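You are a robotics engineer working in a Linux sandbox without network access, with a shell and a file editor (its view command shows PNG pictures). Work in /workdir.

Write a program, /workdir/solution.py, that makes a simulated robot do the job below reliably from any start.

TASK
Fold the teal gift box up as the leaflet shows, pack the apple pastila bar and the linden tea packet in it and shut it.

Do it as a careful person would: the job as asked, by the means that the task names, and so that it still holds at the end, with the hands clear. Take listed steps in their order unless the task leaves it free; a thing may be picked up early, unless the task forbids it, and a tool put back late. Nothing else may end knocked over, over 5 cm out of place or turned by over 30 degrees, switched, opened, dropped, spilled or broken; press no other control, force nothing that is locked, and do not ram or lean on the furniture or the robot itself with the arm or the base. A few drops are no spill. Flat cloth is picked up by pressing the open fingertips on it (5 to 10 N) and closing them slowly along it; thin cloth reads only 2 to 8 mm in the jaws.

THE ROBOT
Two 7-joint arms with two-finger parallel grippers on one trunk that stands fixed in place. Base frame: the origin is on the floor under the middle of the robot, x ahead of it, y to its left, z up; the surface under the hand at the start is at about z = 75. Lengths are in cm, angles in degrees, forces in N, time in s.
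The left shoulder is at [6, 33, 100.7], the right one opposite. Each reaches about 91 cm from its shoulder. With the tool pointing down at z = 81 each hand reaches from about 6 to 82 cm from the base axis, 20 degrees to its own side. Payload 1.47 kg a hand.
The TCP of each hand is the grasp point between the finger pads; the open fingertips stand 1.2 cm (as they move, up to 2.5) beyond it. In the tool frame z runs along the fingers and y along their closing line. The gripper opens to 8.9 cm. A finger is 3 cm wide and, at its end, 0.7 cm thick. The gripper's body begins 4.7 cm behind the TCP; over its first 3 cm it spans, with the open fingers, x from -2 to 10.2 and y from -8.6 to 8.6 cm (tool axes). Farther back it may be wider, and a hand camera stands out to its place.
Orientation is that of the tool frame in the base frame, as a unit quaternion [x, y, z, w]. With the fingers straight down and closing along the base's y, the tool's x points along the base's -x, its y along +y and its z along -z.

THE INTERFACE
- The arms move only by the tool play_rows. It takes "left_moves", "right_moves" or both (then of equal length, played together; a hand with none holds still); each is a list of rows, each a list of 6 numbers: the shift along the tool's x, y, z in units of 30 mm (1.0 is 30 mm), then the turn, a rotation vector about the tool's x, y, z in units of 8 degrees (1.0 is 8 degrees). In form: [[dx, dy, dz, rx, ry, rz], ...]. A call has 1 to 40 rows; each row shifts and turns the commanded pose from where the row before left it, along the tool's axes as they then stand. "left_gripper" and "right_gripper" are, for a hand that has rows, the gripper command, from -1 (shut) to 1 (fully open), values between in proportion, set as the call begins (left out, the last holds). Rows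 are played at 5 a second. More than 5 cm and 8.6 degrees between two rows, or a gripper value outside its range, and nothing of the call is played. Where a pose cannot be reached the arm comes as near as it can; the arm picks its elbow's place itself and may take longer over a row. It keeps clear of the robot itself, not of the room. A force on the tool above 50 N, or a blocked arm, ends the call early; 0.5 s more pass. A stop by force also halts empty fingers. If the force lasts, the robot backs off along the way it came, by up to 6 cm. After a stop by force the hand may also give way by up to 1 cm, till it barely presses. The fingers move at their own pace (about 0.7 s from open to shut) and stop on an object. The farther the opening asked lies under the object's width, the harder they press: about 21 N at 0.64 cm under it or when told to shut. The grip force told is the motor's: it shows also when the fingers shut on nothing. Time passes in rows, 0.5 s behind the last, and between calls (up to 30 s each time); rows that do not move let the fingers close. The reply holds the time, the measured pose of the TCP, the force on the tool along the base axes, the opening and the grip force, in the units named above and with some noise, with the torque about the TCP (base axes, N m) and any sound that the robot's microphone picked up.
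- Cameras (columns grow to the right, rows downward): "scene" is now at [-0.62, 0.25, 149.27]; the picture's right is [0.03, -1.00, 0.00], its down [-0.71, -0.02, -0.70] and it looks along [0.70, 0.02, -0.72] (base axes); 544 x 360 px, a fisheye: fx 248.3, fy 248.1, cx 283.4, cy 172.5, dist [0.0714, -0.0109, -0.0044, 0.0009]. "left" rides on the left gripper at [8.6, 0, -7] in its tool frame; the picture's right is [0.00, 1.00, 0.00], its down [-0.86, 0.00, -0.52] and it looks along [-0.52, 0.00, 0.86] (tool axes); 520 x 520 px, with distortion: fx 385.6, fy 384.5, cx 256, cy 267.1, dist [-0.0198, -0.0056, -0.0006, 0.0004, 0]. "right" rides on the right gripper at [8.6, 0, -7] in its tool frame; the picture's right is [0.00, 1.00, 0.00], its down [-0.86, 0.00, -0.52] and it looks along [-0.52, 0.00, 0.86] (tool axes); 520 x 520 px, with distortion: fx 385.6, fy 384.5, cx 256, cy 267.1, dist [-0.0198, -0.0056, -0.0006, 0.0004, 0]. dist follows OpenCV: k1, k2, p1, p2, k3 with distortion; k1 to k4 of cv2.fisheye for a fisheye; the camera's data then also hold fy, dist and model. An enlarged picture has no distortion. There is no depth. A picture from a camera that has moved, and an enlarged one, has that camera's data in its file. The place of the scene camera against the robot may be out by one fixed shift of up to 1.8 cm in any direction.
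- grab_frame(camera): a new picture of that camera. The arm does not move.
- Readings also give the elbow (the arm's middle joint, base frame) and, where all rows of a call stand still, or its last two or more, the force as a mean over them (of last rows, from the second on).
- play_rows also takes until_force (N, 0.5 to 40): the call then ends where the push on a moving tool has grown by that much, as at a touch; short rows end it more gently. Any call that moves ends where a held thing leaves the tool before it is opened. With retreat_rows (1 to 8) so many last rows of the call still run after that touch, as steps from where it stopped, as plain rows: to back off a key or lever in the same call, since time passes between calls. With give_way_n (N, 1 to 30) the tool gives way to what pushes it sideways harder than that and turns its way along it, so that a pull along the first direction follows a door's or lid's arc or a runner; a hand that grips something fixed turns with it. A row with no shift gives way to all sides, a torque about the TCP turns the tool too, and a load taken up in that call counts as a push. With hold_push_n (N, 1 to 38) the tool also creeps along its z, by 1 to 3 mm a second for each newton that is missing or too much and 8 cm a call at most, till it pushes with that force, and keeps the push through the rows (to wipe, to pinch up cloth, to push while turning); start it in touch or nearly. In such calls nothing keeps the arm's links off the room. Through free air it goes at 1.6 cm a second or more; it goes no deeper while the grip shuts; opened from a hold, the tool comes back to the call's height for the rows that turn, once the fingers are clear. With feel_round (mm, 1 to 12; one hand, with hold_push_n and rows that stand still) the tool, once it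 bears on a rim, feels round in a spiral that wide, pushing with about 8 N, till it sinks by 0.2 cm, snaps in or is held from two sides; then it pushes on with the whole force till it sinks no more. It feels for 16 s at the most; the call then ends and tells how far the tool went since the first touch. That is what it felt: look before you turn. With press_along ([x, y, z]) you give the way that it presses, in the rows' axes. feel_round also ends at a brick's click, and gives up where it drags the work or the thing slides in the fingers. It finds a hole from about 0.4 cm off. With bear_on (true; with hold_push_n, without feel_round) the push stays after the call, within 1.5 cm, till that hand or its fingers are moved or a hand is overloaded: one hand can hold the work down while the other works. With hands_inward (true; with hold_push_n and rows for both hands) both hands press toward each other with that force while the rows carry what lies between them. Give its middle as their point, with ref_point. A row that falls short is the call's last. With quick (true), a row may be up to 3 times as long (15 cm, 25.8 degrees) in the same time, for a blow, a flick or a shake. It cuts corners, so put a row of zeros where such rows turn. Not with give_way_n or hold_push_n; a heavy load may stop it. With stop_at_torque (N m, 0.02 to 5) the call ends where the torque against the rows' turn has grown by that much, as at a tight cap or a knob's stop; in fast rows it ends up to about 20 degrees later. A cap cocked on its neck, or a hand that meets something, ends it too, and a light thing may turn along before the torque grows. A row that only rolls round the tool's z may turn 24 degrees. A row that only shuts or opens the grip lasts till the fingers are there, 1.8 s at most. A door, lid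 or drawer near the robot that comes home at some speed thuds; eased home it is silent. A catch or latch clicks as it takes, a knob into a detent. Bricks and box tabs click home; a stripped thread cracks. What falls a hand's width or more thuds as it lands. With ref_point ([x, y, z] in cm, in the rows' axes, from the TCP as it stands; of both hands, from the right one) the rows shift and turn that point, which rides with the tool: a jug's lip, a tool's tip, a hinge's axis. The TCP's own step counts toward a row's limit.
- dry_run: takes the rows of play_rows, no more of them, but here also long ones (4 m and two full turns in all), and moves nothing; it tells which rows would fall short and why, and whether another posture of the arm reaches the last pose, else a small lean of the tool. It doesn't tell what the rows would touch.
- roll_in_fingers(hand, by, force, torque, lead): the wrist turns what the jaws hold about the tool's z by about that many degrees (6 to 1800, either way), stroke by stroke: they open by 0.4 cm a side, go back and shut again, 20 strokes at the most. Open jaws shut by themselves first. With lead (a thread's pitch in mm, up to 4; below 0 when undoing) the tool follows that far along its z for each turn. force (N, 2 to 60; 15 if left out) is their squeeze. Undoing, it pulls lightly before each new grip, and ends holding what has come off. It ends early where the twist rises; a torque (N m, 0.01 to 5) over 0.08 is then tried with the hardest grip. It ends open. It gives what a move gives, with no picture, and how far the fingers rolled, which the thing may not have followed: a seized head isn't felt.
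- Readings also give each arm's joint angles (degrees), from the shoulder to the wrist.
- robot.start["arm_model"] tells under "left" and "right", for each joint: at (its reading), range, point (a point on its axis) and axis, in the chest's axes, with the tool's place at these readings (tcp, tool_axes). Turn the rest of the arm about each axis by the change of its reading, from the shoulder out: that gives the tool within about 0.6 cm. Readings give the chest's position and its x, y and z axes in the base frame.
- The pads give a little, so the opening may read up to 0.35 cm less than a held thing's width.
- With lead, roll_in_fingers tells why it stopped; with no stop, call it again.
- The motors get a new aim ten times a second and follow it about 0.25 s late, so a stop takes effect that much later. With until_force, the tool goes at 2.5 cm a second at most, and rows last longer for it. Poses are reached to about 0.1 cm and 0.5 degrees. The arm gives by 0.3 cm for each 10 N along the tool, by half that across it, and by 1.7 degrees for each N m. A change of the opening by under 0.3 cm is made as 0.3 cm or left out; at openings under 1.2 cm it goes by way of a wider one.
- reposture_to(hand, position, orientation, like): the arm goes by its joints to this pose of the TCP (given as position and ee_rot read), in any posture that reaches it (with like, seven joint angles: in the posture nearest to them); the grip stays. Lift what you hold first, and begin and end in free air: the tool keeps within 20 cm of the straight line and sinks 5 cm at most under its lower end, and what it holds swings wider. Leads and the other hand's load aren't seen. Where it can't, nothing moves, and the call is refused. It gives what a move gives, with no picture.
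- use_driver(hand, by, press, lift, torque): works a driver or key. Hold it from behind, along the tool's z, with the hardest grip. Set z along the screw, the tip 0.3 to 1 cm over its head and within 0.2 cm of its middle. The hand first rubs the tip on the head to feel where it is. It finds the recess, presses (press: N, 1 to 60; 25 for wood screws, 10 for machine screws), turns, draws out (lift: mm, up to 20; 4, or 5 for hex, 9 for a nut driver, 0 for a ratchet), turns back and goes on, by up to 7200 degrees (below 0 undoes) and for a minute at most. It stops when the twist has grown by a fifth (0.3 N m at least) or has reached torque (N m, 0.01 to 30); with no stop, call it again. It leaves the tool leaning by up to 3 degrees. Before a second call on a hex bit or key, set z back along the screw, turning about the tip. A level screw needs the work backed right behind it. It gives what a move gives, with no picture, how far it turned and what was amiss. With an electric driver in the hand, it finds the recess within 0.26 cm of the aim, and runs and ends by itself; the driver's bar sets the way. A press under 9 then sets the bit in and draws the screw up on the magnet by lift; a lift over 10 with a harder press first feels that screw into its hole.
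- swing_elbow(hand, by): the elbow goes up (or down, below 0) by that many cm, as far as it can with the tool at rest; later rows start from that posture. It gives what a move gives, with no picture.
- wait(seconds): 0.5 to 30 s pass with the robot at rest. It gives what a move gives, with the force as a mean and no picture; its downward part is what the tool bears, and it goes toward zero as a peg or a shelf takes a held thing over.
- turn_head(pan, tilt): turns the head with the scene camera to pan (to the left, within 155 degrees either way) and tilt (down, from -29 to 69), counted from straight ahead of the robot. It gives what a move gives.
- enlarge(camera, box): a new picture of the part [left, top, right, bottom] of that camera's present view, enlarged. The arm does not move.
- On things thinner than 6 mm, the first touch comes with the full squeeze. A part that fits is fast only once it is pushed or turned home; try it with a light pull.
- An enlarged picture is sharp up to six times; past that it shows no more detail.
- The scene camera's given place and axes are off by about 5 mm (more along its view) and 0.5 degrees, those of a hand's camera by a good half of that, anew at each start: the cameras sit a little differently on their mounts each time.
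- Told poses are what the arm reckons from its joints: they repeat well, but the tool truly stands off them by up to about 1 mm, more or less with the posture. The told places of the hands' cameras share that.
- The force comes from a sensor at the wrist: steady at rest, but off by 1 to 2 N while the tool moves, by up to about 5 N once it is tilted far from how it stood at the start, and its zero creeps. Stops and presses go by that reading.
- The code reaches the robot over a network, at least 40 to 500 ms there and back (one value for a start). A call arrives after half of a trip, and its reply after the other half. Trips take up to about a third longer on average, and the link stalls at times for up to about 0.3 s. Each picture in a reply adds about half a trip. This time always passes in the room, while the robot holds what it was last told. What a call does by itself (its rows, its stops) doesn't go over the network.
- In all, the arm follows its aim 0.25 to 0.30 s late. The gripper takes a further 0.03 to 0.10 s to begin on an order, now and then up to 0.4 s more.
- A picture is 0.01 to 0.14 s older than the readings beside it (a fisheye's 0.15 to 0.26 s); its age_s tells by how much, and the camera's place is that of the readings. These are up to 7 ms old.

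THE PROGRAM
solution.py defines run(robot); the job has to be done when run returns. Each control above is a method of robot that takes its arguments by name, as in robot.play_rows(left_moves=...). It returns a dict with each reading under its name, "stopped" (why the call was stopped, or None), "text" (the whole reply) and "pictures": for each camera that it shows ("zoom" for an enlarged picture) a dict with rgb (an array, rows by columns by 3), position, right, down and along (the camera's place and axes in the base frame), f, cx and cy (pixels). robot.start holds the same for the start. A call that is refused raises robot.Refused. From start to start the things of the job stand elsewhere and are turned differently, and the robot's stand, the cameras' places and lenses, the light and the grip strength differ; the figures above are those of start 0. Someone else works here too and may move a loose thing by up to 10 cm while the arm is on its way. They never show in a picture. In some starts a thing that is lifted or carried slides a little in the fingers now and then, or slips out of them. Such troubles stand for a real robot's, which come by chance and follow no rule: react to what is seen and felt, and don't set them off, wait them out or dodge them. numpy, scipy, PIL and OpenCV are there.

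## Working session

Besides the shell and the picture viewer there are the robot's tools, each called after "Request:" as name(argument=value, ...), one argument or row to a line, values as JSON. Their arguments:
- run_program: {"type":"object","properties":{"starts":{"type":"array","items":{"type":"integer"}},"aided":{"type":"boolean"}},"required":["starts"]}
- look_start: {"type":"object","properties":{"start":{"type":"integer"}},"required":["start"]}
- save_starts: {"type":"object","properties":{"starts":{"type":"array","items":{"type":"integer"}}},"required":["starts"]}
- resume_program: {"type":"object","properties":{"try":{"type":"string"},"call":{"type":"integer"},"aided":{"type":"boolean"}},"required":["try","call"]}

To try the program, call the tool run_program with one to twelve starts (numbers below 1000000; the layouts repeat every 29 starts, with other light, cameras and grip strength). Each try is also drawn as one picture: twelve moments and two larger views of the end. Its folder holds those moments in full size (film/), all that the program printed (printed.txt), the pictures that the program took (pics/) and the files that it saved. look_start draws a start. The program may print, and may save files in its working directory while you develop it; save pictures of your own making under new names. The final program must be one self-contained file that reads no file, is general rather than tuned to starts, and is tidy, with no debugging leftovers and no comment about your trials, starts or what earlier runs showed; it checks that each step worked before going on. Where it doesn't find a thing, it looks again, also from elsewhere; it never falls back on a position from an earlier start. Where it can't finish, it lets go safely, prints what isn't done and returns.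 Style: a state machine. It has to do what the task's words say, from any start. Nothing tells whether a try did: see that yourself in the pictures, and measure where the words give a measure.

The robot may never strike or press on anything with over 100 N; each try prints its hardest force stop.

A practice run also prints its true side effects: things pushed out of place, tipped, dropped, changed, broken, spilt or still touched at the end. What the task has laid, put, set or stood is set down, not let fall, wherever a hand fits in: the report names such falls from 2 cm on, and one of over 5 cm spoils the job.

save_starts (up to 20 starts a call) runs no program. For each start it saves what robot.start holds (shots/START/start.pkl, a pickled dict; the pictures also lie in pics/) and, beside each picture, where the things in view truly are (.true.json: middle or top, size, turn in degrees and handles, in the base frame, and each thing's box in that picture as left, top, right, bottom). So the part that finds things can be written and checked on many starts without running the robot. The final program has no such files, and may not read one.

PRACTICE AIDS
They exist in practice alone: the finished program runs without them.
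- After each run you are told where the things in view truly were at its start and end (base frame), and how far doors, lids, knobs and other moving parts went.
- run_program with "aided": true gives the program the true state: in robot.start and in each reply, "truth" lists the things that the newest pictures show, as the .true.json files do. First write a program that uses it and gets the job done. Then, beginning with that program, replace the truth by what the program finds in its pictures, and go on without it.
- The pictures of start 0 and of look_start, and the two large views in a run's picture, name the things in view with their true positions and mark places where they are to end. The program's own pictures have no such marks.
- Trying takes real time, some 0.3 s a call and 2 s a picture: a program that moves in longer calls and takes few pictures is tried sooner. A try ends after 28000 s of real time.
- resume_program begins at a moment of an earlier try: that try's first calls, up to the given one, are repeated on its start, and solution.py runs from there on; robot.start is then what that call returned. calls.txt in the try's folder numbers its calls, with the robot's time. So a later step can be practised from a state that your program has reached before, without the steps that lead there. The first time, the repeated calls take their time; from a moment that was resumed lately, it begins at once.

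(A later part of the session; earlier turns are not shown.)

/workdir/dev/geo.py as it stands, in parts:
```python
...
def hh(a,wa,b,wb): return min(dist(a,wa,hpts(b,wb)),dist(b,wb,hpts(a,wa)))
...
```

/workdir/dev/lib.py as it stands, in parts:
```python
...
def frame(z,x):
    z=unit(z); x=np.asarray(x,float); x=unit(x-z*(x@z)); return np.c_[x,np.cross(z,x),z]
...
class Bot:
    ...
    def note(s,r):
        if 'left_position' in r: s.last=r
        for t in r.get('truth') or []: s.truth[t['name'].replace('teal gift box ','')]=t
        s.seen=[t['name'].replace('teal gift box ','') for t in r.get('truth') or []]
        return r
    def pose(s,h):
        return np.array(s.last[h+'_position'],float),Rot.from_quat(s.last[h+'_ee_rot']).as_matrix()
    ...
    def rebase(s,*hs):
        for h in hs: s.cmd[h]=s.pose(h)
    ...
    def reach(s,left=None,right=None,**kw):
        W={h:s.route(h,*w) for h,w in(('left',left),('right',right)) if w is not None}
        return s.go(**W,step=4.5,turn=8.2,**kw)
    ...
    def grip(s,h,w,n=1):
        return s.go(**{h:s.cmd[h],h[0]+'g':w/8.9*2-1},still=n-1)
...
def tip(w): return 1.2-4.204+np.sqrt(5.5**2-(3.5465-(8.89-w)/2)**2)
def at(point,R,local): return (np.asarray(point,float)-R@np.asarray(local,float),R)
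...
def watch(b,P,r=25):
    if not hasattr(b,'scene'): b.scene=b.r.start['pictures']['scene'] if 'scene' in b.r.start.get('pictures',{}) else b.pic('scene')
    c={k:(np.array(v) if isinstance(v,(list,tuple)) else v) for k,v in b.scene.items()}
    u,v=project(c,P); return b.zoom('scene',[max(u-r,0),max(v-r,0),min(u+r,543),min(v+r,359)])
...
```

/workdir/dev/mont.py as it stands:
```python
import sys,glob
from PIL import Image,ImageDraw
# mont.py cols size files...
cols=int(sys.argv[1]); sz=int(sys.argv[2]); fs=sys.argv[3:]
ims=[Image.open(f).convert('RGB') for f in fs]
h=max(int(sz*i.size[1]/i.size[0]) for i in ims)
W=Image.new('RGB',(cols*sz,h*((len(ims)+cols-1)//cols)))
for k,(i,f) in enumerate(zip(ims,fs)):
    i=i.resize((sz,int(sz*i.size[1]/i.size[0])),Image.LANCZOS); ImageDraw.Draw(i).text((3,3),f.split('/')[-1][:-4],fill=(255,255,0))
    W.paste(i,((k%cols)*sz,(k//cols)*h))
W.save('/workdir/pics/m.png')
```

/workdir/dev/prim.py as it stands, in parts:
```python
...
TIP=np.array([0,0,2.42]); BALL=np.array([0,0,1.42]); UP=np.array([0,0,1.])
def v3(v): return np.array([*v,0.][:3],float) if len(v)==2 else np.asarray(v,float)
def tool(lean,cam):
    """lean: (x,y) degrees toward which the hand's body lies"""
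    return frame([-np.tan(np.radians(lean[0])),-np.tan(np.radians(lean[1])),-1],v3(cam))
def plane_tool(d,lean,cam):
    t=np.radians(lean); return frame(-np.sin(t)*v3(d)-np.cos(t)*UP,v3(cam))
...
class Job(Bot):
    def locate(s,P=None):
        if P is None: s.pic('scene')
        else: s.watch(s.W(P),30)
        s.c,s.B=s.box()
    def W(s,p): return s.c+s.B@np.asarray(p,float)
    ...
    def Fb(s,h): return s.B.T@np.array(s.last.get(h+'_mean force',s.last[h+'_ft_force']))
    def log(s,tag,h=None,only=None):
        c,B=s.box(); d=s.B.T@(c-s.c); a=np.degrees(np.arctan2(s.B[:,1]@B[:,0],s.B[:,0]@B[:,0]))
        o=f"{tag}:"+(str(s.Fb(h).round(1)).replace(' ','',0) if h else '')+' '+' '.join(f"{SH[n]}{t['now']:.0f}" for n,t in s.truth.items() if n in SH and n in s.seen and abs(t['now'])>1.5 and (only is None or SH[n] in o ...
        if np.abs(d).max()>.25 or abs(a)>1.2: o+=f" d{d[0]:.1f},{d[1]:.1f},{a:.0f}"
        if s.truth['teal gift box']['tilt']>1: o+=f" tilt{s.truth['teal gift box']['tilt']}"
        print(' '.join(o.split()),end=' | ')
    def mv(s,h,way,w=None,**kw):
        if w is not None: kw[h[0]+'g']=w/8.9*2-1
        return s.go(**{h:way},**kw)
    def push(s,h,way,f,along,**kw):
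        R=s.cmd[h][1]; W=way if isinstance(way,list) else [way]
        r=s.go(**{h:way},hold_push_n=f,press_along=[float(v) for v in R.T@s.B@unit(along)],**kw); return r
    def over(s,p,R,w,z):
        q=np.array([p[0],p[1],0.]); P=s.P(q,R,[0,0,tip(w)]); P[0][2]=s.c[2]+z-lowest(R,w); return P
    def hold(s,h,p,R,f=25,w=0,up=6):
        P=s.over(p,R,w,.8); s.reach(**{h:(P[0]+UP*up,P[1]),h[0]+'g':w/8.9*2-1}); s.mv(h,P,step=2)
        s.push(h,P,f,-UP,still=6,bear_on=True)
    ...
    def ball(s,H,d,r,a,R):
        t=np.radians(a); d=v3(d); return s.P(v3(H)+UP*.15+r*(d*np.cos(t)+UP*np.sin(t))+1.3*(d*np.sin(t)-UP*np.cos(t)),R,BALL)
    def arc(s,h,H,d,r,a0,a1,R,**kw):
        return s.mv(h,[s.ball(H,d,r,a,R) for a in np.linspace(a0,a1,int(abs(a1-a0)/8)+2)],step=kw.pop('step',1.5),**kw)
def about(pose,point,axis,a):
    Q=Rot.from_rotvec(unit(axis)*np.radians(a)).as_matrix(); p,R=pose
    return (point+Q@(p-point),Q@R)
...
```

Request:
run_program(
  starts=[17],
  aided=true,
)

```text
start 17: the program crashed; ended at 47 s after 24 calls; force stops 0; side effects: none; picture: runs/031_start17/film.png
truly, at the start (base frame, cm): teal gift box middle [52.0, -4.1, 75.1], turned 12.0 degrees; apple pastila bar middle [50.9, 31.6, 75.9], turned -148.0 degrees; teal gift box inside top [52.0, -3.7, 75.3], turned 12.0 degrees; linden tea packet middle [53.2, -26.8, 75.9], turned 124.0 degrees; teal gift box left front ear middle [43.1, -14.5, 75.1], turned to -0.0 degrees (shut 90.0, open 0.0); teal gift box lid middle [48.6, 12.5, 75.1], turned to -0.0 degrees (shut 90.0, open 0.0); teal gift box left lid wing middle [38.8, 10.5, 75.1], turned to 0.0 degrees (shut 90.0, open 0.0); teal gift box tuck flap middle [47.0, 20.4, 75.1], turned to -0.0 degrees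 (shut 90.0, open 0.0); teal gift box left wall top middle [36.9, -7.2, 75.1], turned to 0.0 degrees (shut 90.0, open 0.0); teal gift box left outer wall middle [40.3, -6.5, 75.1], turned to -0.0 degrees (shut 90.0, open 0.0); teal gift box left inner wall middle [33.5, -7.9, 75.1], turned to 0.0 degrees (shut 90.0, open 0.0); teal gift box back wall middle [50.3, 4.3, 75.1], turned to -0.0 degrees (shut 90.0, open 0.0); teal gift box front wall middle [53.7, -12.4, 75.1], turned to 0.0 degrees (shut 90.0, open 0.0); teal gift box left back ear middle [39.7, 2.0, 75.1], turned to 0.0 degrees (shut 90.0, open 0.0); teal gift box right lid wing middle [58.5, 14.5, 75.1], turned to 0.0 degrees (shut 90.0, open 0.0); teal gift box right back ear middle [61.0, 6.3, 75.1], turned to 0.0 degrees (shut 90.0, open 0.0)
truly, at the end (base frame, cm): teal gift box middle [51.3, 0.0, 75.2], turned 13.0 degrees; apple pastila bar middle [50.8, 31.9, 75.9], turned -152.0 degrees; teal gift box inside top [51.2, 0.4, 75.3], turned 13.0 degrees; linden tea packet middle [53.2, -26.8, 75.9], turned 124.0 degrees; teal gift box front wall middle [53.0, -7.3, 77.5], turned to 47.5 degrees (shut 90.0, open 0.0); teal gift box right front ear middle [63.6, -4.8, 77.4], turned to 0.0 degrees (shut 90.0, open 0.0); teal gift box right outer wall middle [63.0, 2.7, 75.2], turned to 0.0 degrees (shut 90.0, open 0.0); teal gift box left front ear middle [42.4, -9.6, 77.4], turned to 0.0 degrees (shut 90.0, open 0.0); teal gift box right back ear middle [60.1, 10.6, 75.2], turned to 0.0 degrees (shut 90.0, open 0.0); teal gift box right wall top middle [66.4, 3.4, 75.2], turned to -0.0 degrees (shut 90.0, open 0.0); teal gift box back wall middle [49.4, 8.4, 75.1], turned to 0.0 degrees (shut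 90.0, open 0.0); teal gift box right lid wing middle [57.4, 18.8, 75.2], turned to 0.0 degrees (shut 90.0, open 0.0); teal gift box lid middle [47.6, 16.5, 75.2], turned to 0.1 degrees (shut 90.0, open 0.0); teal gift box left outer wall middle [39.6, -2.6, 75.2], turned to 0.0 degrees (shut 90.0, open 0.0); teal gift box right inner wall middle [69.8, 4.2, 75.2], turned to -0.0 degrees (shut 90.0, open 0.0); teal gift box left wall top middle [36.2, -3.4, 75.2], turned to -0.0 degrees (shut 90.0, open 0.0)
truly, parts that move: teal gift box left front ear turns from 90 (shut) to 0 (open) degrees: -0 at the start, -0 to -0 on the way, 0 at the end; teal gift box lid turns from 90 (shut) to 0 (open) degrees: -0 at the start, -0 to 0.1 on the way, 0.1 at the end; teal gift box left lid wing turns from 90 (shut) to 0 (open) degrees: 0 at the start, 0 to 0 on the way, 0 at the end; teal gift box tuck flap turns from 90 (shut) to 0 (open) degrees: -0 at the start, -0 to -0 on the way, -0 at the end; teal gift box left wall top turns from 90 (shut) to 0 (open) degrees: 0 at the start, 0 to 0 on the way, -0 at the end; teal gift box left outer wall turns from 90 (shut) to 0 (open) degrees: -0 at the start, -0 to -0 on the way, 0 at the end; teal gift box left inner wall turns from 90 (shut) to 0 (open) degrees: 0 at the start, 0 to 0 on the way, 0 at the end; teal gift box back wall turns from 90 (shut) to 0 (open) degrees: -0 at the start, -0 to -0 on the way, 0 at the end
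z0=0.09 e=0.18:[-0.3 -9. 1.4] |   ! right err [ 0.27 -0.71 -0.43] ['stopped in row 4 (right hand): the held thing left the tool; the commanded pose is now the measured one']
0.5 [-11.86 0.19]:[ 1.1 -2.4 -0.1] | 1 [-11.79 0.57]:[ 0.7 -9.5 -0.6] F5 | 1.5 [-11.71 1.1 ]:[ 1.2 -9.1 -1.1] F9 | 2 [-11.61 1.56]:[ 1.3 -9. -1.4] F14 | 2.5 [-11.44 2.07]:[ 1.1 -8.4 -1.5] F19 | 
35:[ 0.4 -10.2 1.9] F31 | 50:[ -3.1 -12.3 7.2] F44 | 70:[ -8.3 -11.2 16.7] F67 | 90:[-0.8 -7.7 2.7] F94 |   ! left err [-0.2  -0.11 -1.74] []
SHORT t 46.6 | l [54.97 11.5  90.63] F [ 0.4 -0.6  0. ] w 0.0 g 22.5 | r [55.67 -6.76 82.96] F [-0.6  0.5 -0.2] w 3.48 g 0.0
[ 29.5  10.2 -19.  124.5  67.   49.  -25.6]
Traceback (most recent call last):
  File "solution.py", line 27, in run
    b.mv(K,(b.cmd[K][0]+[0,15,15],b.cmd[K][1])); b.log('free',h)
    ~~~~^^^^^^^^^^^^^^^^^^^^^^^^^^^^^^^^^^^^^^^
  File "/workdir/dev/prim.py", line 30, in mv
    return s.go(**{h:way},**kw)
           ~~~~^^^^^^^^^^^^^^^^
  File "/workdir/dev/lib.py", line 60, in go
    if not r['stopped'] and e>1 and 'hold_push_n' not in kw and 'give_way_n' not in kw: s.show('SHORT'); print(s.q(h)); raise RuntimeError('short')
                                                                                                                        ^^^^^^^^^^^^^^^^^^^^^^^^^^^
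RuntimeError: short
```

```bash
cd /workdir; ls runs/031_start17/film; cat runs/031_start17/calls.txt | cut -c1-100 | tail -12; python dev/mont.py 2 700 runs/031_start17/film/$(ls runs/031_start17/film | sed -n 10p) runs/031_start17/film/$(ls runs/031_start17/film | sed -n 11p)
```

```text
00_0s.png
01_0s.png
02_0s.png
03_8s.png
04_18s.png
05_24s.png
06_24s.png
07_30s.png
08_36s.png
09_43s.png
10_43s.png
11_47s.png
13 28.4 s play_rows
14 29.7 s play_rows
15 31.1 s play_rows
16 32.7 s play_rows
17 34.4 s play_rows
18 36.0 s play_rows
19 37.7 s play_rows
20 39.2 s play_rows
21 40.6 s play_rows
22 42.5 s play_rows
23 44.4 s play_rows
24 46.6 s play_rows
```

View /workdir/pics/m.png

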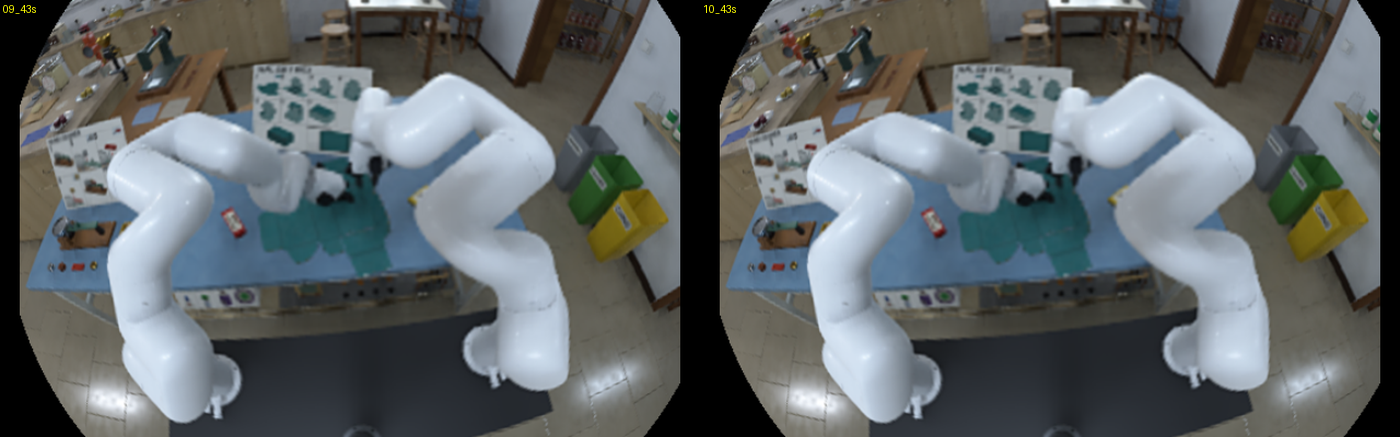

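```bash
cd /workdir; cat > /tmp/t.py <<'E'
import sys; sys.path.insert(0,'/workdir/dev')
from prim import *
cam=(1,0);d=v3((0,-1));w=3.5;R=plane_tool(d,4,cam);side=np.sign(R[:,1]@d); pad=[0,side*w/2,tip(w)]
for y0,l in((-1.5,45),(0,45),(1.5,45),(1.5,35)):
  Hd=at((3,y0,.5),tool((0,l),cam),TIP)
  print(y0,l,[geo.hh(at(v3((3,-5.4))+d*(6.25*np.cos(t)+.15)+UP*(6.25*np.sin(t)-.8),R,pad),w,Hd,0) for t in np.radians([0,35,50,70,90])])
E
python /tmp/t.py | sed 's/np.float64//g' | cut -c1-400
```

```text
-1.5 45 [((4.044524933956762), 'f-'), ((4.500229557627955), 'f-'), ((3.8810882649730902), 'f-'), ((2.533030267116088), 'f-'), ((0.6656960617466656), 'f-')]
0 45 [((5.105185105736584), 'f-'), ((5.909304998894429), 'f+'), ((5.280003972051039), 'f-'), ((3.9452765950760527), 'f-'), ((2.077942389706632), 'f-')]
1.5 45 [((6.1658452775164045), 'f-'), ((7.096755343620869), 'cam'), ((6.6), 'cam'), ((5.30144399767784), 'f-'), ((3.4719551495188905), 'f-')]
1.5 35 [((6.59328906363747), 'k-'), ((6.299989378319068), 'f+'), ((5.646853462652955), 'f+'), ((4.225494348109596), 'f+'), ((2.427318826025393), 'k+')]
```

```bash
cd /workdir; cat >> dev/prim.py <<'E'
def _park(s,h,p=None,up=4,cam=(1,0,0)):
    P=s.cmd[h]; s.mv(h,(P[0]+UP*up,P[1]))
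    p=np.array([42,(1 if h=='left' else -1)*36,102.]) if p is None else np.asarray(p,float)
    s.reach(**{h:(p,frame([0,0,-1],cam))})
Job.park=_park
def _flift(s,h,d,edge,cam,f,height,w=3.5):
    d=v3(d); edge=v3(edge); R=plane_tool(d,4,cam); side=np.sign(R[:,1]@d); pad=[0,side*w/2,tip(w)]
    loc=lambda:s.B.T@(s.pose(h)[0]+s.pose(h)[1]@pad-s.c)
    s.reach(**{h:s.P(edge+d*.7+UP*4,R,pad),h[0]+'g':w/8.9*2-1}); s.mv(h,s.P(edge+d*.7+UP*.5,R,pad),step=2,still=2)
    s.mv(h,s.P(edge+d*.7-UP*.3,R,pad),step=.1,until_force=2); z0=loc()[2]
    for i in range(12):
        p,R0=s.cmd[h]; have=s.Fb(h)@d if i else 0
        if have>f*.85: break
        s.mv(h,(p-s.B@d*(.3 if have<1 else (f-have)*.05),R0),step=.15,still=2)
    s.log(f'z0={z0:.2f} e={(loc()-edge)@d:.2f}',h)
    for i in range(6):
        dz=height-loc()[2]
        if dz<.3: break
        p,R0=s.cmd[h]; s.push(h,(p+UP*min(dz,1.5),R0),f,-d,step=.1); s.log(f'{loc()[2]:.1f}',h)
    return R,pad,z0
Job.flift=_flift
E
cat > solution.py <<'E'
import sys,os
sys.path.insert(0,'/workdir/dev')
from prim import *
def run(robot):
    b=Job(robot); b.locate()
    K,F=('left','right') if b.B[1,1]>0 else ('right','left'); far=np.sign(b.B[0,0]); cam=(far,0)
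    x0=3.
    b.mv(F,(b.cmd[F][0]+[0,-15,0],b.cmd[F][1]))
    b.hold(K,(x0,.5),tool((0,45),cam),f=30)
    b.watch(b.W([0,-7,0]),30)
    h=F; d=v3((0,-1)); r=6.25
    R,pad,z0=b.flift(h,d,(x0,-11.65),cam,10,2.2)
    print()
    H=v3((x0,-5.4))
    for a,drop in((28,.3),(38,.6),(50,.6),(70,.6),(90,.6)):
        t=np.radians(a); b.mv(h,b.P(H+d*(r*np.cos(t)+.15)+UP*(r*np.sin(t)-drop),R,pad),step=.5,still=2); b.log(a,h)
    R=plane_tool(d,0,cam)
    b.mv(h,b.P(H+UP*4.1+d*-1.4,R,[0,0,2.42]),step=.5,still=2); b.log('down',h)
    b.mv(h,b.P(H+UP*4.1,R,[0,0,2.42]),w=0,step=.3,still=4); b.log('grip',h); print(b.last[h+'_gripper_width'],b.Mb(h))
    b.park(K); b.log('free',h)
    b.watch(b.W([0,-5,0]),30)
    a=90
    for a1 in(110,130,145,157,90):
        b.turn(h,H+UP*.15,(-1,0),a1-a,still=2); a=a1; b.log(f'{a} {b.Mb(h)[0]:.2f}',h)
    b.grip(h,4,3); b.log('rest'); print()
    for a1 in(65,50,35):
        b.grip(h,0,3); b.turn(h,H+UP*.15,(-1,0),a1-90,still=2); b.log(f'{a1} {b.Mb(h)[0]:.2f}',h); b.turn(h,H+UP*.15,(-1,0),90-a1); b.grip(h,6,3); b.log('rest')
E
```

```text
(no output)
```

Request:
run_program(
  starts=[17],
  aided=true,
)

```text
start 17: the program crashed; ended at 50 s after 25 calls; force stops 0; side effects: gift front is still touched; picture: runs/032_start17/film.png
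truly, at the start (base frame, cm): teal gift box middle [52.0, -4.1, 75.1], turned 12.0 degrees; apple pastila bar middle [50.9, 31.6, 75.9], turned -148.0 degrees; teal gift box inside top [52.0, -3.7, 75.3], turned 12.0 degrees; linden tea packet middle [53.2, -26.8, 75.9], turned 124.0 degrees; teal gift box left front ear middle [43.1, -14.5, 75.1], turned to -0.0 degrees (shut 90.0, open 0.0); teal gift box lid middle [48.6, 12.5, 75.1], turned to -0.0 degrees (shut 90.0, open 0.0); teal gift box left lid wing middle [38.8, 10.5, 75.1], turned to 0.0 degrees (shut 90.0, open 0.0); teal gift box tuck flap middle [47.0, 20.4, 75.1], turned to -0.0 degrees (shut 90.0, open 0.0); teal gift box left wall top middle [36.9, -7.2, 75.1], turned to 0.0 degrees (shut 90.0, open 0.0); teal gift box left outer wall middle [40.3, -6.5, 75.1], turned to -0.0 degrees (shut 90.0, open 0.0); teal gift box left inner wall middle [33.5, -7.9, 75.1], turned to 0.0 degrees (shut 90.0, open 0.0); teal gift box back wall middle [50.3, 4.3, 75.1], turned to -0.0 degrees (shut 90.0, open 0.0); teal gift box front wall middle [53.7, -12.4, 75.1], turned to 0.0 degrees (shut 90.0, open 0.0); teal gift box left back ear middle [39.7, 2.0, 75.1], turned to 0.0 degrees (shut 90.0, open 0.0); teal gift box right lid wing middle [58.5, 14.5, 75.1], turned to 0.0 degrees (shut 90.0, open 0.0); teal gift box right back ear middle [61.0, 6.3, 75.1], turned to 0.0 degrees (shut 90.0, open 0.0)
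truly, at the end (base frame, cm): teal gift box middle [52.2, -3.4, 75.1], turned 12.0 degrees; apple pastila bar middle [50.9, 31.6, 75.9], turned -148.0 degrees; teal gift box inside top [52.1, -3.0, 75.3], turned 12.0 degrees; linden tea packet middle [53.2, -26.8, 75.9], turned 124.0 degrees; teal gift box front wall middle [53.3, -8.7, 78.3], turned to 89.5 degrees (shut 90.0, open 0.0); teal gift box back wall middle [50.4, 5.0, 75.1], turned to -0.0 degrees (shut 90.0, open 0.0); teal gift box right front ear middle [64.0, -6.4, 78.2], turned to 0.0 degrees (shut 90.0, open 0.0); teal gift box right outer wall middle [64.0, -0.9, 75.2], turned to 0.0 degrees (shut 90.0, open 0.0); teal gift box right back ear middle [61.1, 7.1, 75.2], turned to 0.0 degrees (shut 90.0, open 0.0); teal gift box right wall top middle [67.4, -0.2, 75.2], turned to 0.0 degrees (shut 90.0, open 0.0); teal gift box left front ear middle [42.7, -10.9, 78.2], turned to -0.0 degrees (shut 90.0, open 0.0); teal gift box left outer wall middle [40.5, -5.9, 75.2], turned to 0.0 degrees (shut 90.0, open 0.0); teal gift box left back ear middle [39.8, 2.6, 75.2], turned to 0.0 degrees (shut 90.0, open 0.0); teal gift box lid middle [48.7, 13.2, 75.1], turned to 0.0 degrees (shut 90.0, open 0.0); teal gift box right inner wall middle [70.7, 0.5, 75.2], turned to 0.0 degrees (shut 90.0, open 0.0); teal gift box right lid wing middle [58.5, 15.3, 75.2], turned to 0.0 degrees (shut 90.0, open 0.0)
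truly, parts that move: teal gift box left front ear turns from 90 (shut) to 0 (open) degrees: -0 at the start, -0 to -0 on the way, -0 at the end; teal gift box lid turns from 90 (shut) to 0 (open) degrees: -0 at the start, -0 to -0 on the way, 0 at the end; teal gift box left lid wing turns from 90 (shut) to 0 (open) degrees: 0 at the start, 0 to 0 on the way, 0 at the end; teal gift box tuck flap turns from 90 (shut) to 0 (open) degrees: -0 at the start, -0 to -0 on the way, -0 at the end; teal gift box left wall top turns from 90 (shut) to 0 (open) degrees: 0 at the start, 0 to 0 on the way, 0 at the end; teal gift box left outer wall turns from 90 (shut) to 0 (open) degrees: -0 at the start, -0 to -0 on the way, 0 at the end; teal gift box left inner wall turns from 90 (shut) to 0 (open) degrees: 0 at the start, 0 to 0 on the way, 0 at the end; teal gift box back wall turns from 90 (shut) to 0 (open) degrees: -0 at the start, -0 to -0 on the way, -0 at the end
z0=0.06 e=0.19:[-0.8 -9.2 1.4] d0.3,-0.2,-0 |   ! right err [ 0.19 -0.72 -1.46] ['stopped in row 4 (right hand): the held thing left the tool; the commanded pose is now the measured one']
0.1:[ 0.6 -2.3 0.3] d0.3,-0.2,-0 | 1.6:[ 1.4 -9.5 -1.6] F14 d0.3,-0.2,-0 | 2.3:[ 0.7 -8.8 -0.9] F20 d0.3,-0.2,-0 | 
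28:[-0.5 -9.4 0.1] F24 d0.3,-0.2,-0 | 38:[ -1.8 -10.9 2.3] F32 d0.3,-0.2,-0 | 50:[ -4.4 -11.1 6. ] F45 d0.3,-0.2,-0 | 70:[-6.4 -8.1 11.9] F68 d0.3,-0.2,-0 | 90:[-1.2 -2. 3.8] F97 d0.3,-0.2,-0 | down:[ 0.1 -2.7 1.7] F96 d0.3,-0.2,-0 | grip:[-2.4 -7.8 4.5] F93 d0.3,-0.2,-0 | 0.36 [-0.47 -0.05 -0.02]
  ! left err [-0.32  0.01 -1.99] []
SHORT t 49.9 | l [54.52 -1.39 79.38] F [ 0.6 -0.3  0.2] w 0.0 g 22.1 | r [55.98 -8.2  81.75] F [ 0.  -1.8  4.4] w 0.29 g 25.2
[ 38.   30.2 -10.8 115.1  89.8  37.4 -35.8]
Traceback (most recent call last):
  File "solution.py", line 20, in run
    b.park(K); b.log('free',h)
    ~~~~~~^^^
  File "/workdir/dev/prim.py", line 75, in _park
    P=s.cmd[h]; s.mv(h,(P[0]+UP*up,P[1]))
                ~~~~^^^^^^^^^^^^^^^^^^^^^
  File "/workdir/dev/prim.py", line 30, in mv
    return s.go(**{h:way},**kw)
           ~~~~^^^^^^^^^^^^^^^^
  File "/workdir/dev/lib.py", line 60, in go
    if not r['stopped'] and e>1 and 'hold_push_n' not in kw and 'give_way_n' not in kw: s.show('SHORT'); print(s.q(h)); raise RuntimeError('short')
                                                                                                                        ^^^^^^^^^^^^^^^^^^^^^^^^^^^
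RuntimeError: short
```

```bash
cd /workdir; python - <<'E'
s=open('dev/prim.py').read()
s=s.replace("    P=s.cmd[h]; s.mv(h,(P[0]+UP*up,P[1]))\n","    s.rise(h,up)\n")
s+='''def _rise(s,h,up=4,d=UP):
    R=s.cmd[h][1]; n=int(up/2.5)+1
    r=s.note(s.r.play_rows(**{h+'_moves':[[float(v) for v in R.T@d*up/n/3]+[0,0,0]]*n+[[0]*6]})); s.rebase(h)
Job.rise=_rise
'''
open('dev/prim.py','w').write(s)
E
cat > solution.py <<'E'
import sys,os
sys.path.insert(0,'/workdir/dev')
from prim import *
def run(robot):
    b=Job(robot); K,F='left','right'; h=F
    b.park(K); b.locate(); b.locate([0,-5,0]); b.log('free',h); b.rebase(h)
    H=v3((3,-5.4)); a=90
    for a1 in(110,130,145,157,90):
        b.turn(h,H+UP*.15,(-1,0),a1-a,still=2); a=a1; b.log(f'{a} {b.Mb(h)[0]:.2f}',h)
    b.grip(h,4,3); b.log('rest'); print()
    for a1 in(65,50,35):
        b.grip(h,0,3); b.turn(h,H+UP*.15,(-1,0),a1-90,still=2); b.log(f'{a1} {b.Mb(h)[0]:.2f}',h); b.turn(h,H+UP*.15,(-1,0),90-a1); b.grip(h,7,3); b.log('rest')
E
```

```text
(no output)
```

Request:
resume_program(
  try="runs/032_start17",
  call=24,
  aided=true,
)

```text
start 17: the program ran to its end; ended at 92 s after 23 calls; force stops 0; side effects: none; picture: runs/033_start17/film.png
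truly, at the start (base frame, cm): teal gift box middle [52.0, -4.1, 75.1], turned 12.0 degrees; apple pastila bar middle [50.9, 31.6, 75.9], turned -148.0 degrees; teal gift box inside top [52.0, -3.7, 75.3], turned 12.0 degrees; linden tea packet middle [53.2, -26.8, 75.9], turned 124.0 degrees; teal gift box left front ear middle [43.1, -14.5, 75.1], turned to -0.0 degrees (shut 90.0, open 0.0); teal gift box lid middle [48.6, 12.5, 75.1], turned to -0.0 degrees (shut 90.0, open 0.0); teal gift box left lid wing middle [38.8, 10.5, 75.1], turned to 0.0 degrees (shut 90.0, open 0.0); teal gift box tuck flap middle [47.0, 20.4, 75.1], turned to -0.0 degrees (shut 90.0, open 0.0); teal gift box left wall top middle [36.9, -7.2, 75.1], turned to 0.0 degrees (shut 90.0, open 0.0); teal gift box left outer wall middle [40.3, -6.5, 75.1], turned to -0.0 degrees (shut 90.0, open 0.0); teal gift box left inner wall middle [33.5, -7.9, 75.1], turned to 0.0 degrees (shut 90.0, open 0.0); teal gift box back wall middle [50.3, 4.3, 75.1], turned to -0.0 degrees (shut 90.0, open 0.0); teal gift box front wall middle [53.7, -12.4, 75.1], turned to 0.0 degrees (shut 90.0, open 0.0); teal gift box left back ear middle [39.7, 2.0, 75.1], turned to 0.0 degrees (shut 90.0, open 0.0); teal gift box right lid wing middle [58.5, 14.5, 75.1], turned to 0.0 degrees (shut 90.0, open 0.0); teal gift box right back ear middle [61.0, 6.3, 75.1], turned to 0.0 degrees (shut 90.0, open 0.0)
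truly, at the end (base frame, cm): teal gift box middle [52.0, -3.4, 75.2], turned 12.0 degrees; apple pastila bar middle [50.9, 31.6, 75.9], turned -148.0 degrees; teal gift box inside top [51.9, -3.0, 75.3], turned 12.0 degrees; linden tea packet middle [53.2, -26.8, 75.9], turned 124.0 degrees; teal gift box front wall middle [53.2, -9.2, 78.2], turned to 80.7 degrees (shut 90.0, open 0.0); teal gift box right front ear middle [63.9, -7.1, 78.1], turned to -5.0 degrees (shut 90.0, open 0.0); teal gift box right outer wall middle [63.7, -0.9, 75.2], turned to 0.7 degrees (shut 90.0, open 0.0); teal gift box left front ear middle [42.6, -11.6, 78.1], turned to -5.0 degrees (shut 90.0, open 0.0); teal gift box right wall top middle [67.1, -0.2, 75.2], turned to -0.0 degrees (shut 90.0, open 0.0); teal gift box back wall middle [50.2, 5.0, 75.2], turned to -0.1 degrees (shut 90.0, open 0.0); teal gift box left outer wall middle [40.2, -5.9, 75.2], turned to 0.2 degrees (shut 90.0, open 0.0); teal gift box right back ear middle [60.9, 7.1, 75.2], turned to 0.2 degrees (shut 90.0, open 0.0); teal gift box right inner wall middle [70.5, 0.5, 75.3], turned to 0.0 degrees (shut 90.0, open 0.0); teal gift box left wall top middle [36.8, -6.6, 75.2], turned to 0.0 degrees (shut 90.0, open 0.0); teal gift box left back ear middle [39.6, 2.6, 75.2], turned to 0.0 degrees (shut 90.0, open 0.0); teal gift box left inner wall middle [33.5, -7.3, 75.2], turned to -0.0 degrees (shut 90.0, open 0.0)
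truly, parts that move: teal gift box left front ear turns from 90 (shut) to 0 (open) degrees: -0 at the start, -21.8 to -0 on the way, -5 at the end; teal gift box lid turns from 90 (shut) to 0 (open) degrees: -0 at the start, -0 to -0 on the way, 0 at the end; teal gift box left lid wing turns from 90 (shut) to 0 (open) degrees: 0 at the start, 0 to 0 on the way, 0 at the end; teal gift box tuck flap turns from 90 (shut) to 0 (open) degrees: -0 at the start, -0 to -0 on the way, -0 at the end; teal gift box left wall top turns from 90 (shut) to 0 (open) degrees: 0 at the start, 0 to 0 on the way, 0 at the end; teal gift box left outer wall turns from 90 (shut) to 0 (open) degrees: -0 at the start, -0 to 0.2 on the way, 0.2 at the end; teal gift box left inner wall turns from 90 (shut) to 0 (open) degrees: 0 at the start, 0 to 0 on the way, -0 at the end; teal gift box back wall turns from 90 (shut) to 0 (open) degrees: -0 at the start, -0.2 to -0 on the way, -0.1 at the end
free:[ 0.4 -0.3 4.4] F89 | 110 0.03:[-0.7 0.2 4.5] F109 | 130 -0.17:[-0.8 -0.1 4.1] F130 | 145 0.20:[-1.7 -0.7 9.7] F142 Rfe-8 Lfe-8 | 157 0.77:[-3.6 -3.5 18.5] F147 Rfe-22 Lfe-22 d0.2,0.3,-0 | 90 -0.05:[-0.7 -0.2 4.3] F89 Rfe-8 Lfe-8 | rest: F81 Rfe-8 Lfe-8 | 
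65 0.04:[-0.7 0.5 2.7] F64 Rfe-8 Lfe-8 | rest: F81 Rfe-8 Lfe-8 | 50 0.07:[-0.2 0.5 1.7] F49 Rfe-6 Lfe-6 | rest: F81 Rfe-6 Lfe-6 | 35 0.09:[-0.4 0.5 2.3] F42 Rfe-4 Lfe-4 tilt7 | rest: F81 Rfe-5 Lfe-5 |
```

```bash
cd /workdir; tail -2 runs/033_start17/calls.txt
cat > solution.py <<'E'
import sys,os
sys.path.insert(0,'/workdir/dev')
from prim import *
def run(robot):
    b=Job(robot); K,F='left','right'; h=F; cam=(1,0)
    b.locate(); b.locate([0,-5,0]); b.rebase(h)
    H=v3((3,-5.4)); HB=(0,5.4); d=(0,1)
    b.grip(F,0,3); b.turn(F,H+UP*.15,(-1,0),-56,still=2); b.watch(b.W([0,15,3]),35); b.log('tilt',F); print(b.truth['tuck flap']['centre'])
    R=plane_tool(d,55,cam)
    b.reach(left=b.P((0,33,6),R,BALL),lg=-1); b.mv(K,[b.P((0,31,1.7),R,BALL),b.P((0,24.5,1.7),R,BALL)],step=1.5); b.log('in',K)
    b.turn(F,H+UP*.15,(-1,0),56,still=2); b.log('back',F); print(b.truth['tuck flap']['centre'])
    b.grip(F,4,3); b.rise(F,5); b.log('free')
    R0=tool((0,0),cam); P=b.over((0,-1.4),R0,0,.8)
    b.mv(F,(P[0]+UP*9,R0.T.T@np.eye(3)) if 0 else (P[0]+UP*9,P[1]),w=0); b.mv(F,P,step=2); b.push(F,P,8,-UP,still=4); b.log('press',F)
    b.rise(F,.01)
    for i in range(3):
        p,Q=b.cmd[F]; c=p+Q@BALL
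        b.push(F,[about((p,Q),c,b.B[:,0],a) for a in (5,10)],8,-UP); b.log('lean',F)
    b.push(F,b.cmd[F],25,-UP,still=6,bear_on=True); b.watch(b.W([0,5,3]),35); b.log('held',F); print(b.B.T@(b.pose(F)[0]+b.pose(F)[1]@TIP-b.c))
    for a0,a1 in((9,30),(30,55),(55,78)): b.arc(K,HB,d,19,a0,a1,R,step=2); b.log(a1,K)
    for r,a in((14,74),(9,70),(4.8,65)): b.mv(K,b.ball(HB,d,r,a,R),step=1.5); b.log(f'r{r}',K)
    print()
    R=plane_tool(d,45,cam)
    for a0,a1 in((65,100),(100,125),(125,140),(140,150),(150,157)): b.arc(K,HB,d,4.8,a0,a1,R,still=2); b.log(a1,K)
    robot.wait(seconds=10)
    b.arc(K,HB,d,4.8,157,70,R); b.log('back',F)
E
```

```text
46 90.3 s play_rows
47 92.1 s play_rows
```

Request:
resume_program(
  try="runs/033_start17",
  call=47,
  aided=true,
)

```text
start 17: the program crashed; ended at 98 s after 6 calls; force stops 0; side effects: gift front is still touched; picture: runs/034_start17/film.png
truly, at the start (base frame, cm): teal gift box middle [52.0, -4.1, 75.1], turned 12.0 degrees; apple pastila bar middle [50.9, 31.6, 75.9], turned -148.0 degrees; teal gift box inside top [52.0, -3.7, 75.3], turned 12.0 degrees; linden tea packet middle [53.2, -26.8, 75.9], turned 124.0 degrees; teal gift box left front ear middle [43.1, -14.5, 75.1], turned to -0.0 degrees (shut 90.0, open 0.0); teal gift box lid middle [48.6, 12.5, 75.1], turned to -0.0 degrees (shut 90.0, open 0.0); teal gift box left lid wing middle [38.8, 10.5, 75.1], turned to 0.0 degrees (shut 90.0, open 0.0); teal gift box tuck flap middle [47.0, 20.4, 75.1], turned to -0.0 degrees (shut 90.0, open 0.0); teal gift box left wall top middle [36.9, -7.2, 75.1], turned to 0.0 degrees (shut 90.0, open 0.0); teal gift box left outer wall middle [40.3, -6.5, 75.1], turned to -0.0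 degrees (shut 90.0, open 0.0); teal gift box left inner wall middle [33.5, -7.9, 75.1], turned to 0.0 degrees (shut 90.0, open 0.0); teal gift box back wall middle [50.3, 4.3, 75.1], turned to -0.0 degrees (shut 90.0, open 0.0); teal gift box front wall middle [53.7, -12.4, 75.1], turned to 0.0 degrees (shut 90.0, open 0.0); teal gift box left back ear middle [39.7, 2.0, 75.1], turned to 0.0 degrees (shut 90.0, open 0.0); teal gift box right lid wing middle [58.5, 14.5, 75.1], turned to 0.0 degrees (shut 90.0, open 0.0); teal gift box right back ear middle [61.0, 6.3, 75.1], turned to 0.0 degrees (shut 90.0, open 0.0)
truly, at the end (base frame, cm): teal gift box middle [52.0, -3.4, 75.9], turned 12.0 degrees; apple pastila bar middle [50.9, 31.6, 75.9], turned -148.0 degrees; teal gift box inside top [51.9, -3.0, 76.1], turned 12.0 degrees; linden tea packet middle [53.2, -26.8, 75.9], turned 124.0 degrees; teal gift box front wall middle [53.7, -11.2, 76.9], turned to 41.4 degrees (shut 90.0, open 0.0); teal gift box right front ear middle [64.3, -8.9, 76.7], turned to -3.4 degrees (shut 90.0, open 0.0); teal gift box left front ear middle [43.0, -13.4, 76.7], turned to -3.5 degrees (shut 90.0, open 0.0); teal gift box right outer wall middle [63.8, -0.9, 75.9], turned to 0.6 degrees (shut 90.0, open 0.0); teal gift box right wall top middle [67.2, -0.2, 76.0], turned to -0.0 degrees (shut 90.0, open 0.0); teal gift box left outer wall middle [40.3, -5.9, 75.9], turned to 0.2 degrees (shut 90.0, open 0.0); teal gift box right inner wall middle [70.5, 0.5, 76.0], turned to 0.0 degrees (shut 90.0, open 0.0); teal gift box back wall middle [50.3, 4.9, 77.1], turned to -0.1 degrees (shut 90.0, open 0.0); teal gift box right back ear middle [60.9, 7.0, 77.1], turned to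 0.2 degrees (shut 90.0, open 0.0); teal gift box left wall top middle [36.9, -6.6, 75.9], turned to 0.0 degrees (shut 90.0, open 0.0); teal gift box left back ear middle [39.7, 2.5, 77.1], turned to 0.0 degrees (shut 90.0, open 0.0); teal gift box left inner wall middle [33.5, -7.3, 76.0], turned to -0.0 degrees (shut 90.0, open 0.0)
truly, parts that move: teal gift box left front ear turns from 90 (shut) to 0 (open) degrees: -0 at the start, -21.8 to -0 on the way, -3.5 at the end; teal gift box lid turns from 90 (shut) to 0 (open) degrees: -0 at the start, -0 to 0.1 on the way, 0.1 at the end; teal gift box left lid wing turns from 90 (shut) to 0 (open) degrees: 0 at the start, 0 to 0 on the way, 0 at the end; teal gift box tuck flap turns from 90 (shut) to 0 (open) degrees: -0 at the start, -0 to -0 on the way, -0 at the end; teal gift box left wall top turns from 90 (shut) to 0 (open) degrees: 0 at the start, 0 to 0 on the way, 0 at the end; teal gift box left outer wall turns from 90 (shut) to 0 (open) degrees: -0 at the start, -0 to 0.2 on the way, 0.2 at the end; teal gift box left inner wall turns from 90 (shut) to 0 (open) degrees: 0 at the start, 0 to 0 on the way, -0 at the end; teal gift box back wall turns from 90 (shut) to 0 (open) degrees: -0 at the start, -0.2 to -0 on the way, -0.1 at the end
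tilt:[0. 0.1 1.7] F41 Rfe-3 Lfe-4 tilt8 | Traceback (most recent call last):
  File "<frozen runpy>", line 203, in _run_module_as_main
  File "<frozen runpy>", line 88, in _run_code
  File "solution.py", line 8, in run
    b.grip(F,0,3); b.turn(F,H+UP*.15,(-1,0),-56,still=2); b.watch(b.W([0,15,3]),35); b.log('tilt',F); print(b.truth['tuck flap']['centre'])
                                                                                                            ~~~~~~~^^^^^^^^^^^^^
KeyError: 'tuck flap'
```

```bash
cd /workdir; sed -i "s/; print(b.truth\['tuck flap'\]\['centre'\])//; s/b.watch(b.W(\[0,5,3\]),35)/b.watch(b.W([0,14,5]),22)/; s/b.watch(b.W(\[0,15,3\]),35)/b.watch(b.W([0,18,3]),20)/" solution.py
```

```text
(no output)
```

Request:
resume_program(
  try="runs/033_start17",
  call=47,
  aided=true,
)

```text
start 17: the program ran to its end; ended at 155 s after 33 calls; force stops 0; side effects: gift is still touched; gift front is still touched; gift lid is still touched; picture: runs/035_start17/film.png
truly, at the start (base frame, cm): teal gift box middle [52.0, -4.1, 75.1], turned 12.0 degrees; apple pastila bar middle [50.9, 31.6, 75.9], turned -148.0 degrees; teal gift box inside top [52.0, -3.7, 75.3], turned 12.0 degrees; linden tea packet middle [53.2, -26.8, 75.9], turned 124.0 degrees; teal gift box left front ear middle [43.1, -14.5, 75.1], turned to -0.0 degrees (shut 90.0, open 0.0); teal gift box lid middle [48.6, 12.5, 75.1], turned to -0.0 degrees (shut 90.0, open 0.0); teal gift box left lid wing middle [38.8, 10.5, 75.1], turned to 0.0 degrees (shut 90.0, open 0.0); teal gift box tuck flap middle [47.0, 20.4, 75.1], turned to -0.0 degrees (shut 90.0, open 0.0); teal gift box left wall top middle [36.9, -7.2, 75.1], turned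 to 0.0 degrees (shut 90.0, open 0.0); teal gift box left outer wall middle [40.3, -6.5, 75.1], turned to -0.0 degrees (shut 90.0, open 0.0); teal gift box left inner wall middle [33.5, -7.9, 75.1], turned to 0.0 degrees (shut 90.0, open 0.0); teal gift box back wall middle [50.3, 4.3, 75.1], turned to -0.0 degrees (shut 90.0, open 0.0); teal gift box front wall middle [53.7, -12.4, 75.1], turned to 0.0 degrees (shut 90.0, open 0.0); teal gift box left back ear middle [39.7, 2.0, 75.1], turned to 0.0 degrees (shut 90.0, open 0.0); teal gift box right lid wing middle [58.5, 14.5, 75.1], turned to 0.0 degrees (shut 90.0, open 0.0); teal gift box right back ear middle [61.0, 6.3, 75.1], turned to 0.0 degrees (shut 90.0, open 0.0)
truly, at the end (base frame, cm): teal gift box middle [52.9, -4.7, 75.1], turned 13.0 degrees; apple pastila bar middle [52.3, 28.4, 75.9], turned -149.0 degrees; teal gift box inside top [52.8, -4.3, 75.3], turned 13.0 degrees; linden tea packet middle [53.2, -26.8, 75.9], turned 124.0 degrees; teal gift box back wall middle [51.6, 0.9, 78.3], turned to 83.0 degrees (shut 90.0, open 0.0); teal gift box lid middle [50.9, 4.1, 85.8], turned to -26.7 degrees (shut 90.0, open 0.0); teal gift box front wall middle [54.4, -11.7, 77.7], turned to 55.8 degrees (shut 90.0, open 0.0); teal gift box left lid wing middle [41.1, 1.9, 85.8], turned to 0.0 degrees (shut 90.0, open 0.0); teal gift box left back ear middle [41.0, -1.5, 78.1], turned to -0.8 degrees (shut 90.0, open 0.0); teal gift box right lid wing middle [60.7, 6.3, 85.8], turned to 0.2 degrees (shut 90.0, open 0.0); teal gift box left outer wall middle [41.2, -7.4, 75.2], turned to 0.0 degrees (shut 90.0, open 0.0); teal gift box left front ear middle [43.9, -14.2, 77.5], turned to -5.1 degrees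 (shut 90.0, open 0.0); teal gift box right outer wall middle [64.6, -2.1, 75.2], turned to 0.1 degrees (shut 90.0, open 0.0); teal gift box tuck flap middle [49.9, 8.4, 92.5], turned to 1.0 degrees (shut 90.0, open 0.0); teal gift box right back ear middle [62.2, 3.3, 78.1], turned to -0.8 degrees (shut 90.0, open 0.0); teal gift box left wall top middle [37.8, -8.1, 75.2], turned to 0.2 degrees (shut 90.0, open 0.0)
truly, parts that move: teal gift box left front ear turns from 90 (shut) to 0 (open) degrees: -0 at the start, -5.1 to -0 on the way, -5.1 at the end; teal gift box lid turns from 90 (shut) to 0 (open) degrees: -0 at the start, -55.9 to 12.4 on the way, -26.7 at the end; teal gift box left lid wing turns from 90 (shut) to 0 (open) degrees: 0 at the start, 0 to 0 on the way, 0 at the end; teal gift box tuck flap turns from 90 (shut) to 0 (open) degrees: -0 at the start, -0 to 4 on the way, 1 at the end; teal gift box left wall top turns from 90 (shut) to 0 (open) degrees: 0 at the start, 0 to 0.2 on the way, 0.2 at the end; teal gift box left outer wall turns from 90 (shut) to 0 (open) degrees: -0 at the start, -0 to 0.7 on the way, 0 at the end; teal gift box left inner wall turns from 90 (shut) to 0 (open) degrees: 0 at the start, 0 to 0 on the way, -0 at the end; teal gift box back wall turns from 90 (shut) to 0 (open) degrees: -0 at the start, -0.1 to 134.6 on the way, 83 at the end
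tilt:[-0.3 0.3 1.4] F42 Rfe-3 Lfe-4 tilt8 | in:[0. 9.4 1.3] F42 Rfe-4 Lfe-4 d0.0,-0.8,0 tilt8 | back:[-0.6 -6. 2.6] F92 Rfe-5 Lfe-5 B6 lid8 T2 d-0.0,-0.7,0 | free: F80 Rfe-5 Lfe-5 B2 lid2 T2 d0.3,-1.4,1 tilt5 | press:[-1.8 -0.3 5.4] F80 Rfe-5 Lfe-5 B7 lid6 T2 d0.3,-1.5,1 | lean:[-3.2 -1.7 9.2] F80 Rfe-5 Lfe-5 B7 lid6 T2 d0.4,-1.5,1 | lean:[-1.7 -2.9 8.6] F70 Rfe-5 Lfe-5 B7 lid6 T2 d0.4,-1.4,1 | lean:[ 0.6 -2.1 6.5] F57 Rfe-5 Lfe-5 B7 lid6 T2 d0.5,-1.3,1 | held:[-7.8 -4. 22.6] F55 Rfe-5 Lfe-5 B7 lid6 T2 d0.5,-1.3,1 | [ 0.2  -1.04  0.35]
30:[-0.7 0.9 -0.8] F55 Rfe-5 Lfe-5 B19 lid12 T4 d0.5,-1.3,1 | 55:[-0.6 0.7 -0.7] F55 Rfe-5 Lfe-5 B44 lid12 T4 d0.5,-1.3,1 | 78:[-0.1 0.7 0. ] F55 Rfe-5 Lfe-5 B66 lid12 T4 d0.5,-1.3,1 | r14:[-0.1 0.6 0.6] F55 Rfe-5 Lfe-5 B64 lid8 d0.5,-1.3,1 | r9:[0.1 0.9 0.5] F55 Rfe-5 Lfe-5 B62 lid6 d0.5,-1.3,1 | r4.8:[ 1.2 0.9 -0.2] F55 Rfe-5 Lfe-5 B60 lid6 d0.5,-1.3,1 | 
100:[-0. 2.7 0.8] F55 Rfe-5 Lfe-5 B84 d0.5,-1.3,1 | 125:[0.1 2.6 1.5] F55 Rfe-5 Lfe-5 B109 d0.5,-1.3,1 | 140:[-4.9 11.4 10.8] F55 Rfe-5 Lfe-5 B118 lid-11 d0.5,-1.3,1 | 150:[-5.3 13.2 15.4] F55 Rfe-5 Lfe-5 B124 lid-31 d0.6,-1.5,1 | 157:[-3.6 10.6 14.1] F54 Rfe-5 Lfe-5 B133 lid-52 d0.6,-1.5,1 | back:[-6.8 -5.2 26.4] F56 Rfe-5 Lfe-5 B83 lid-27 d0.6,-1.5,1 |
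```

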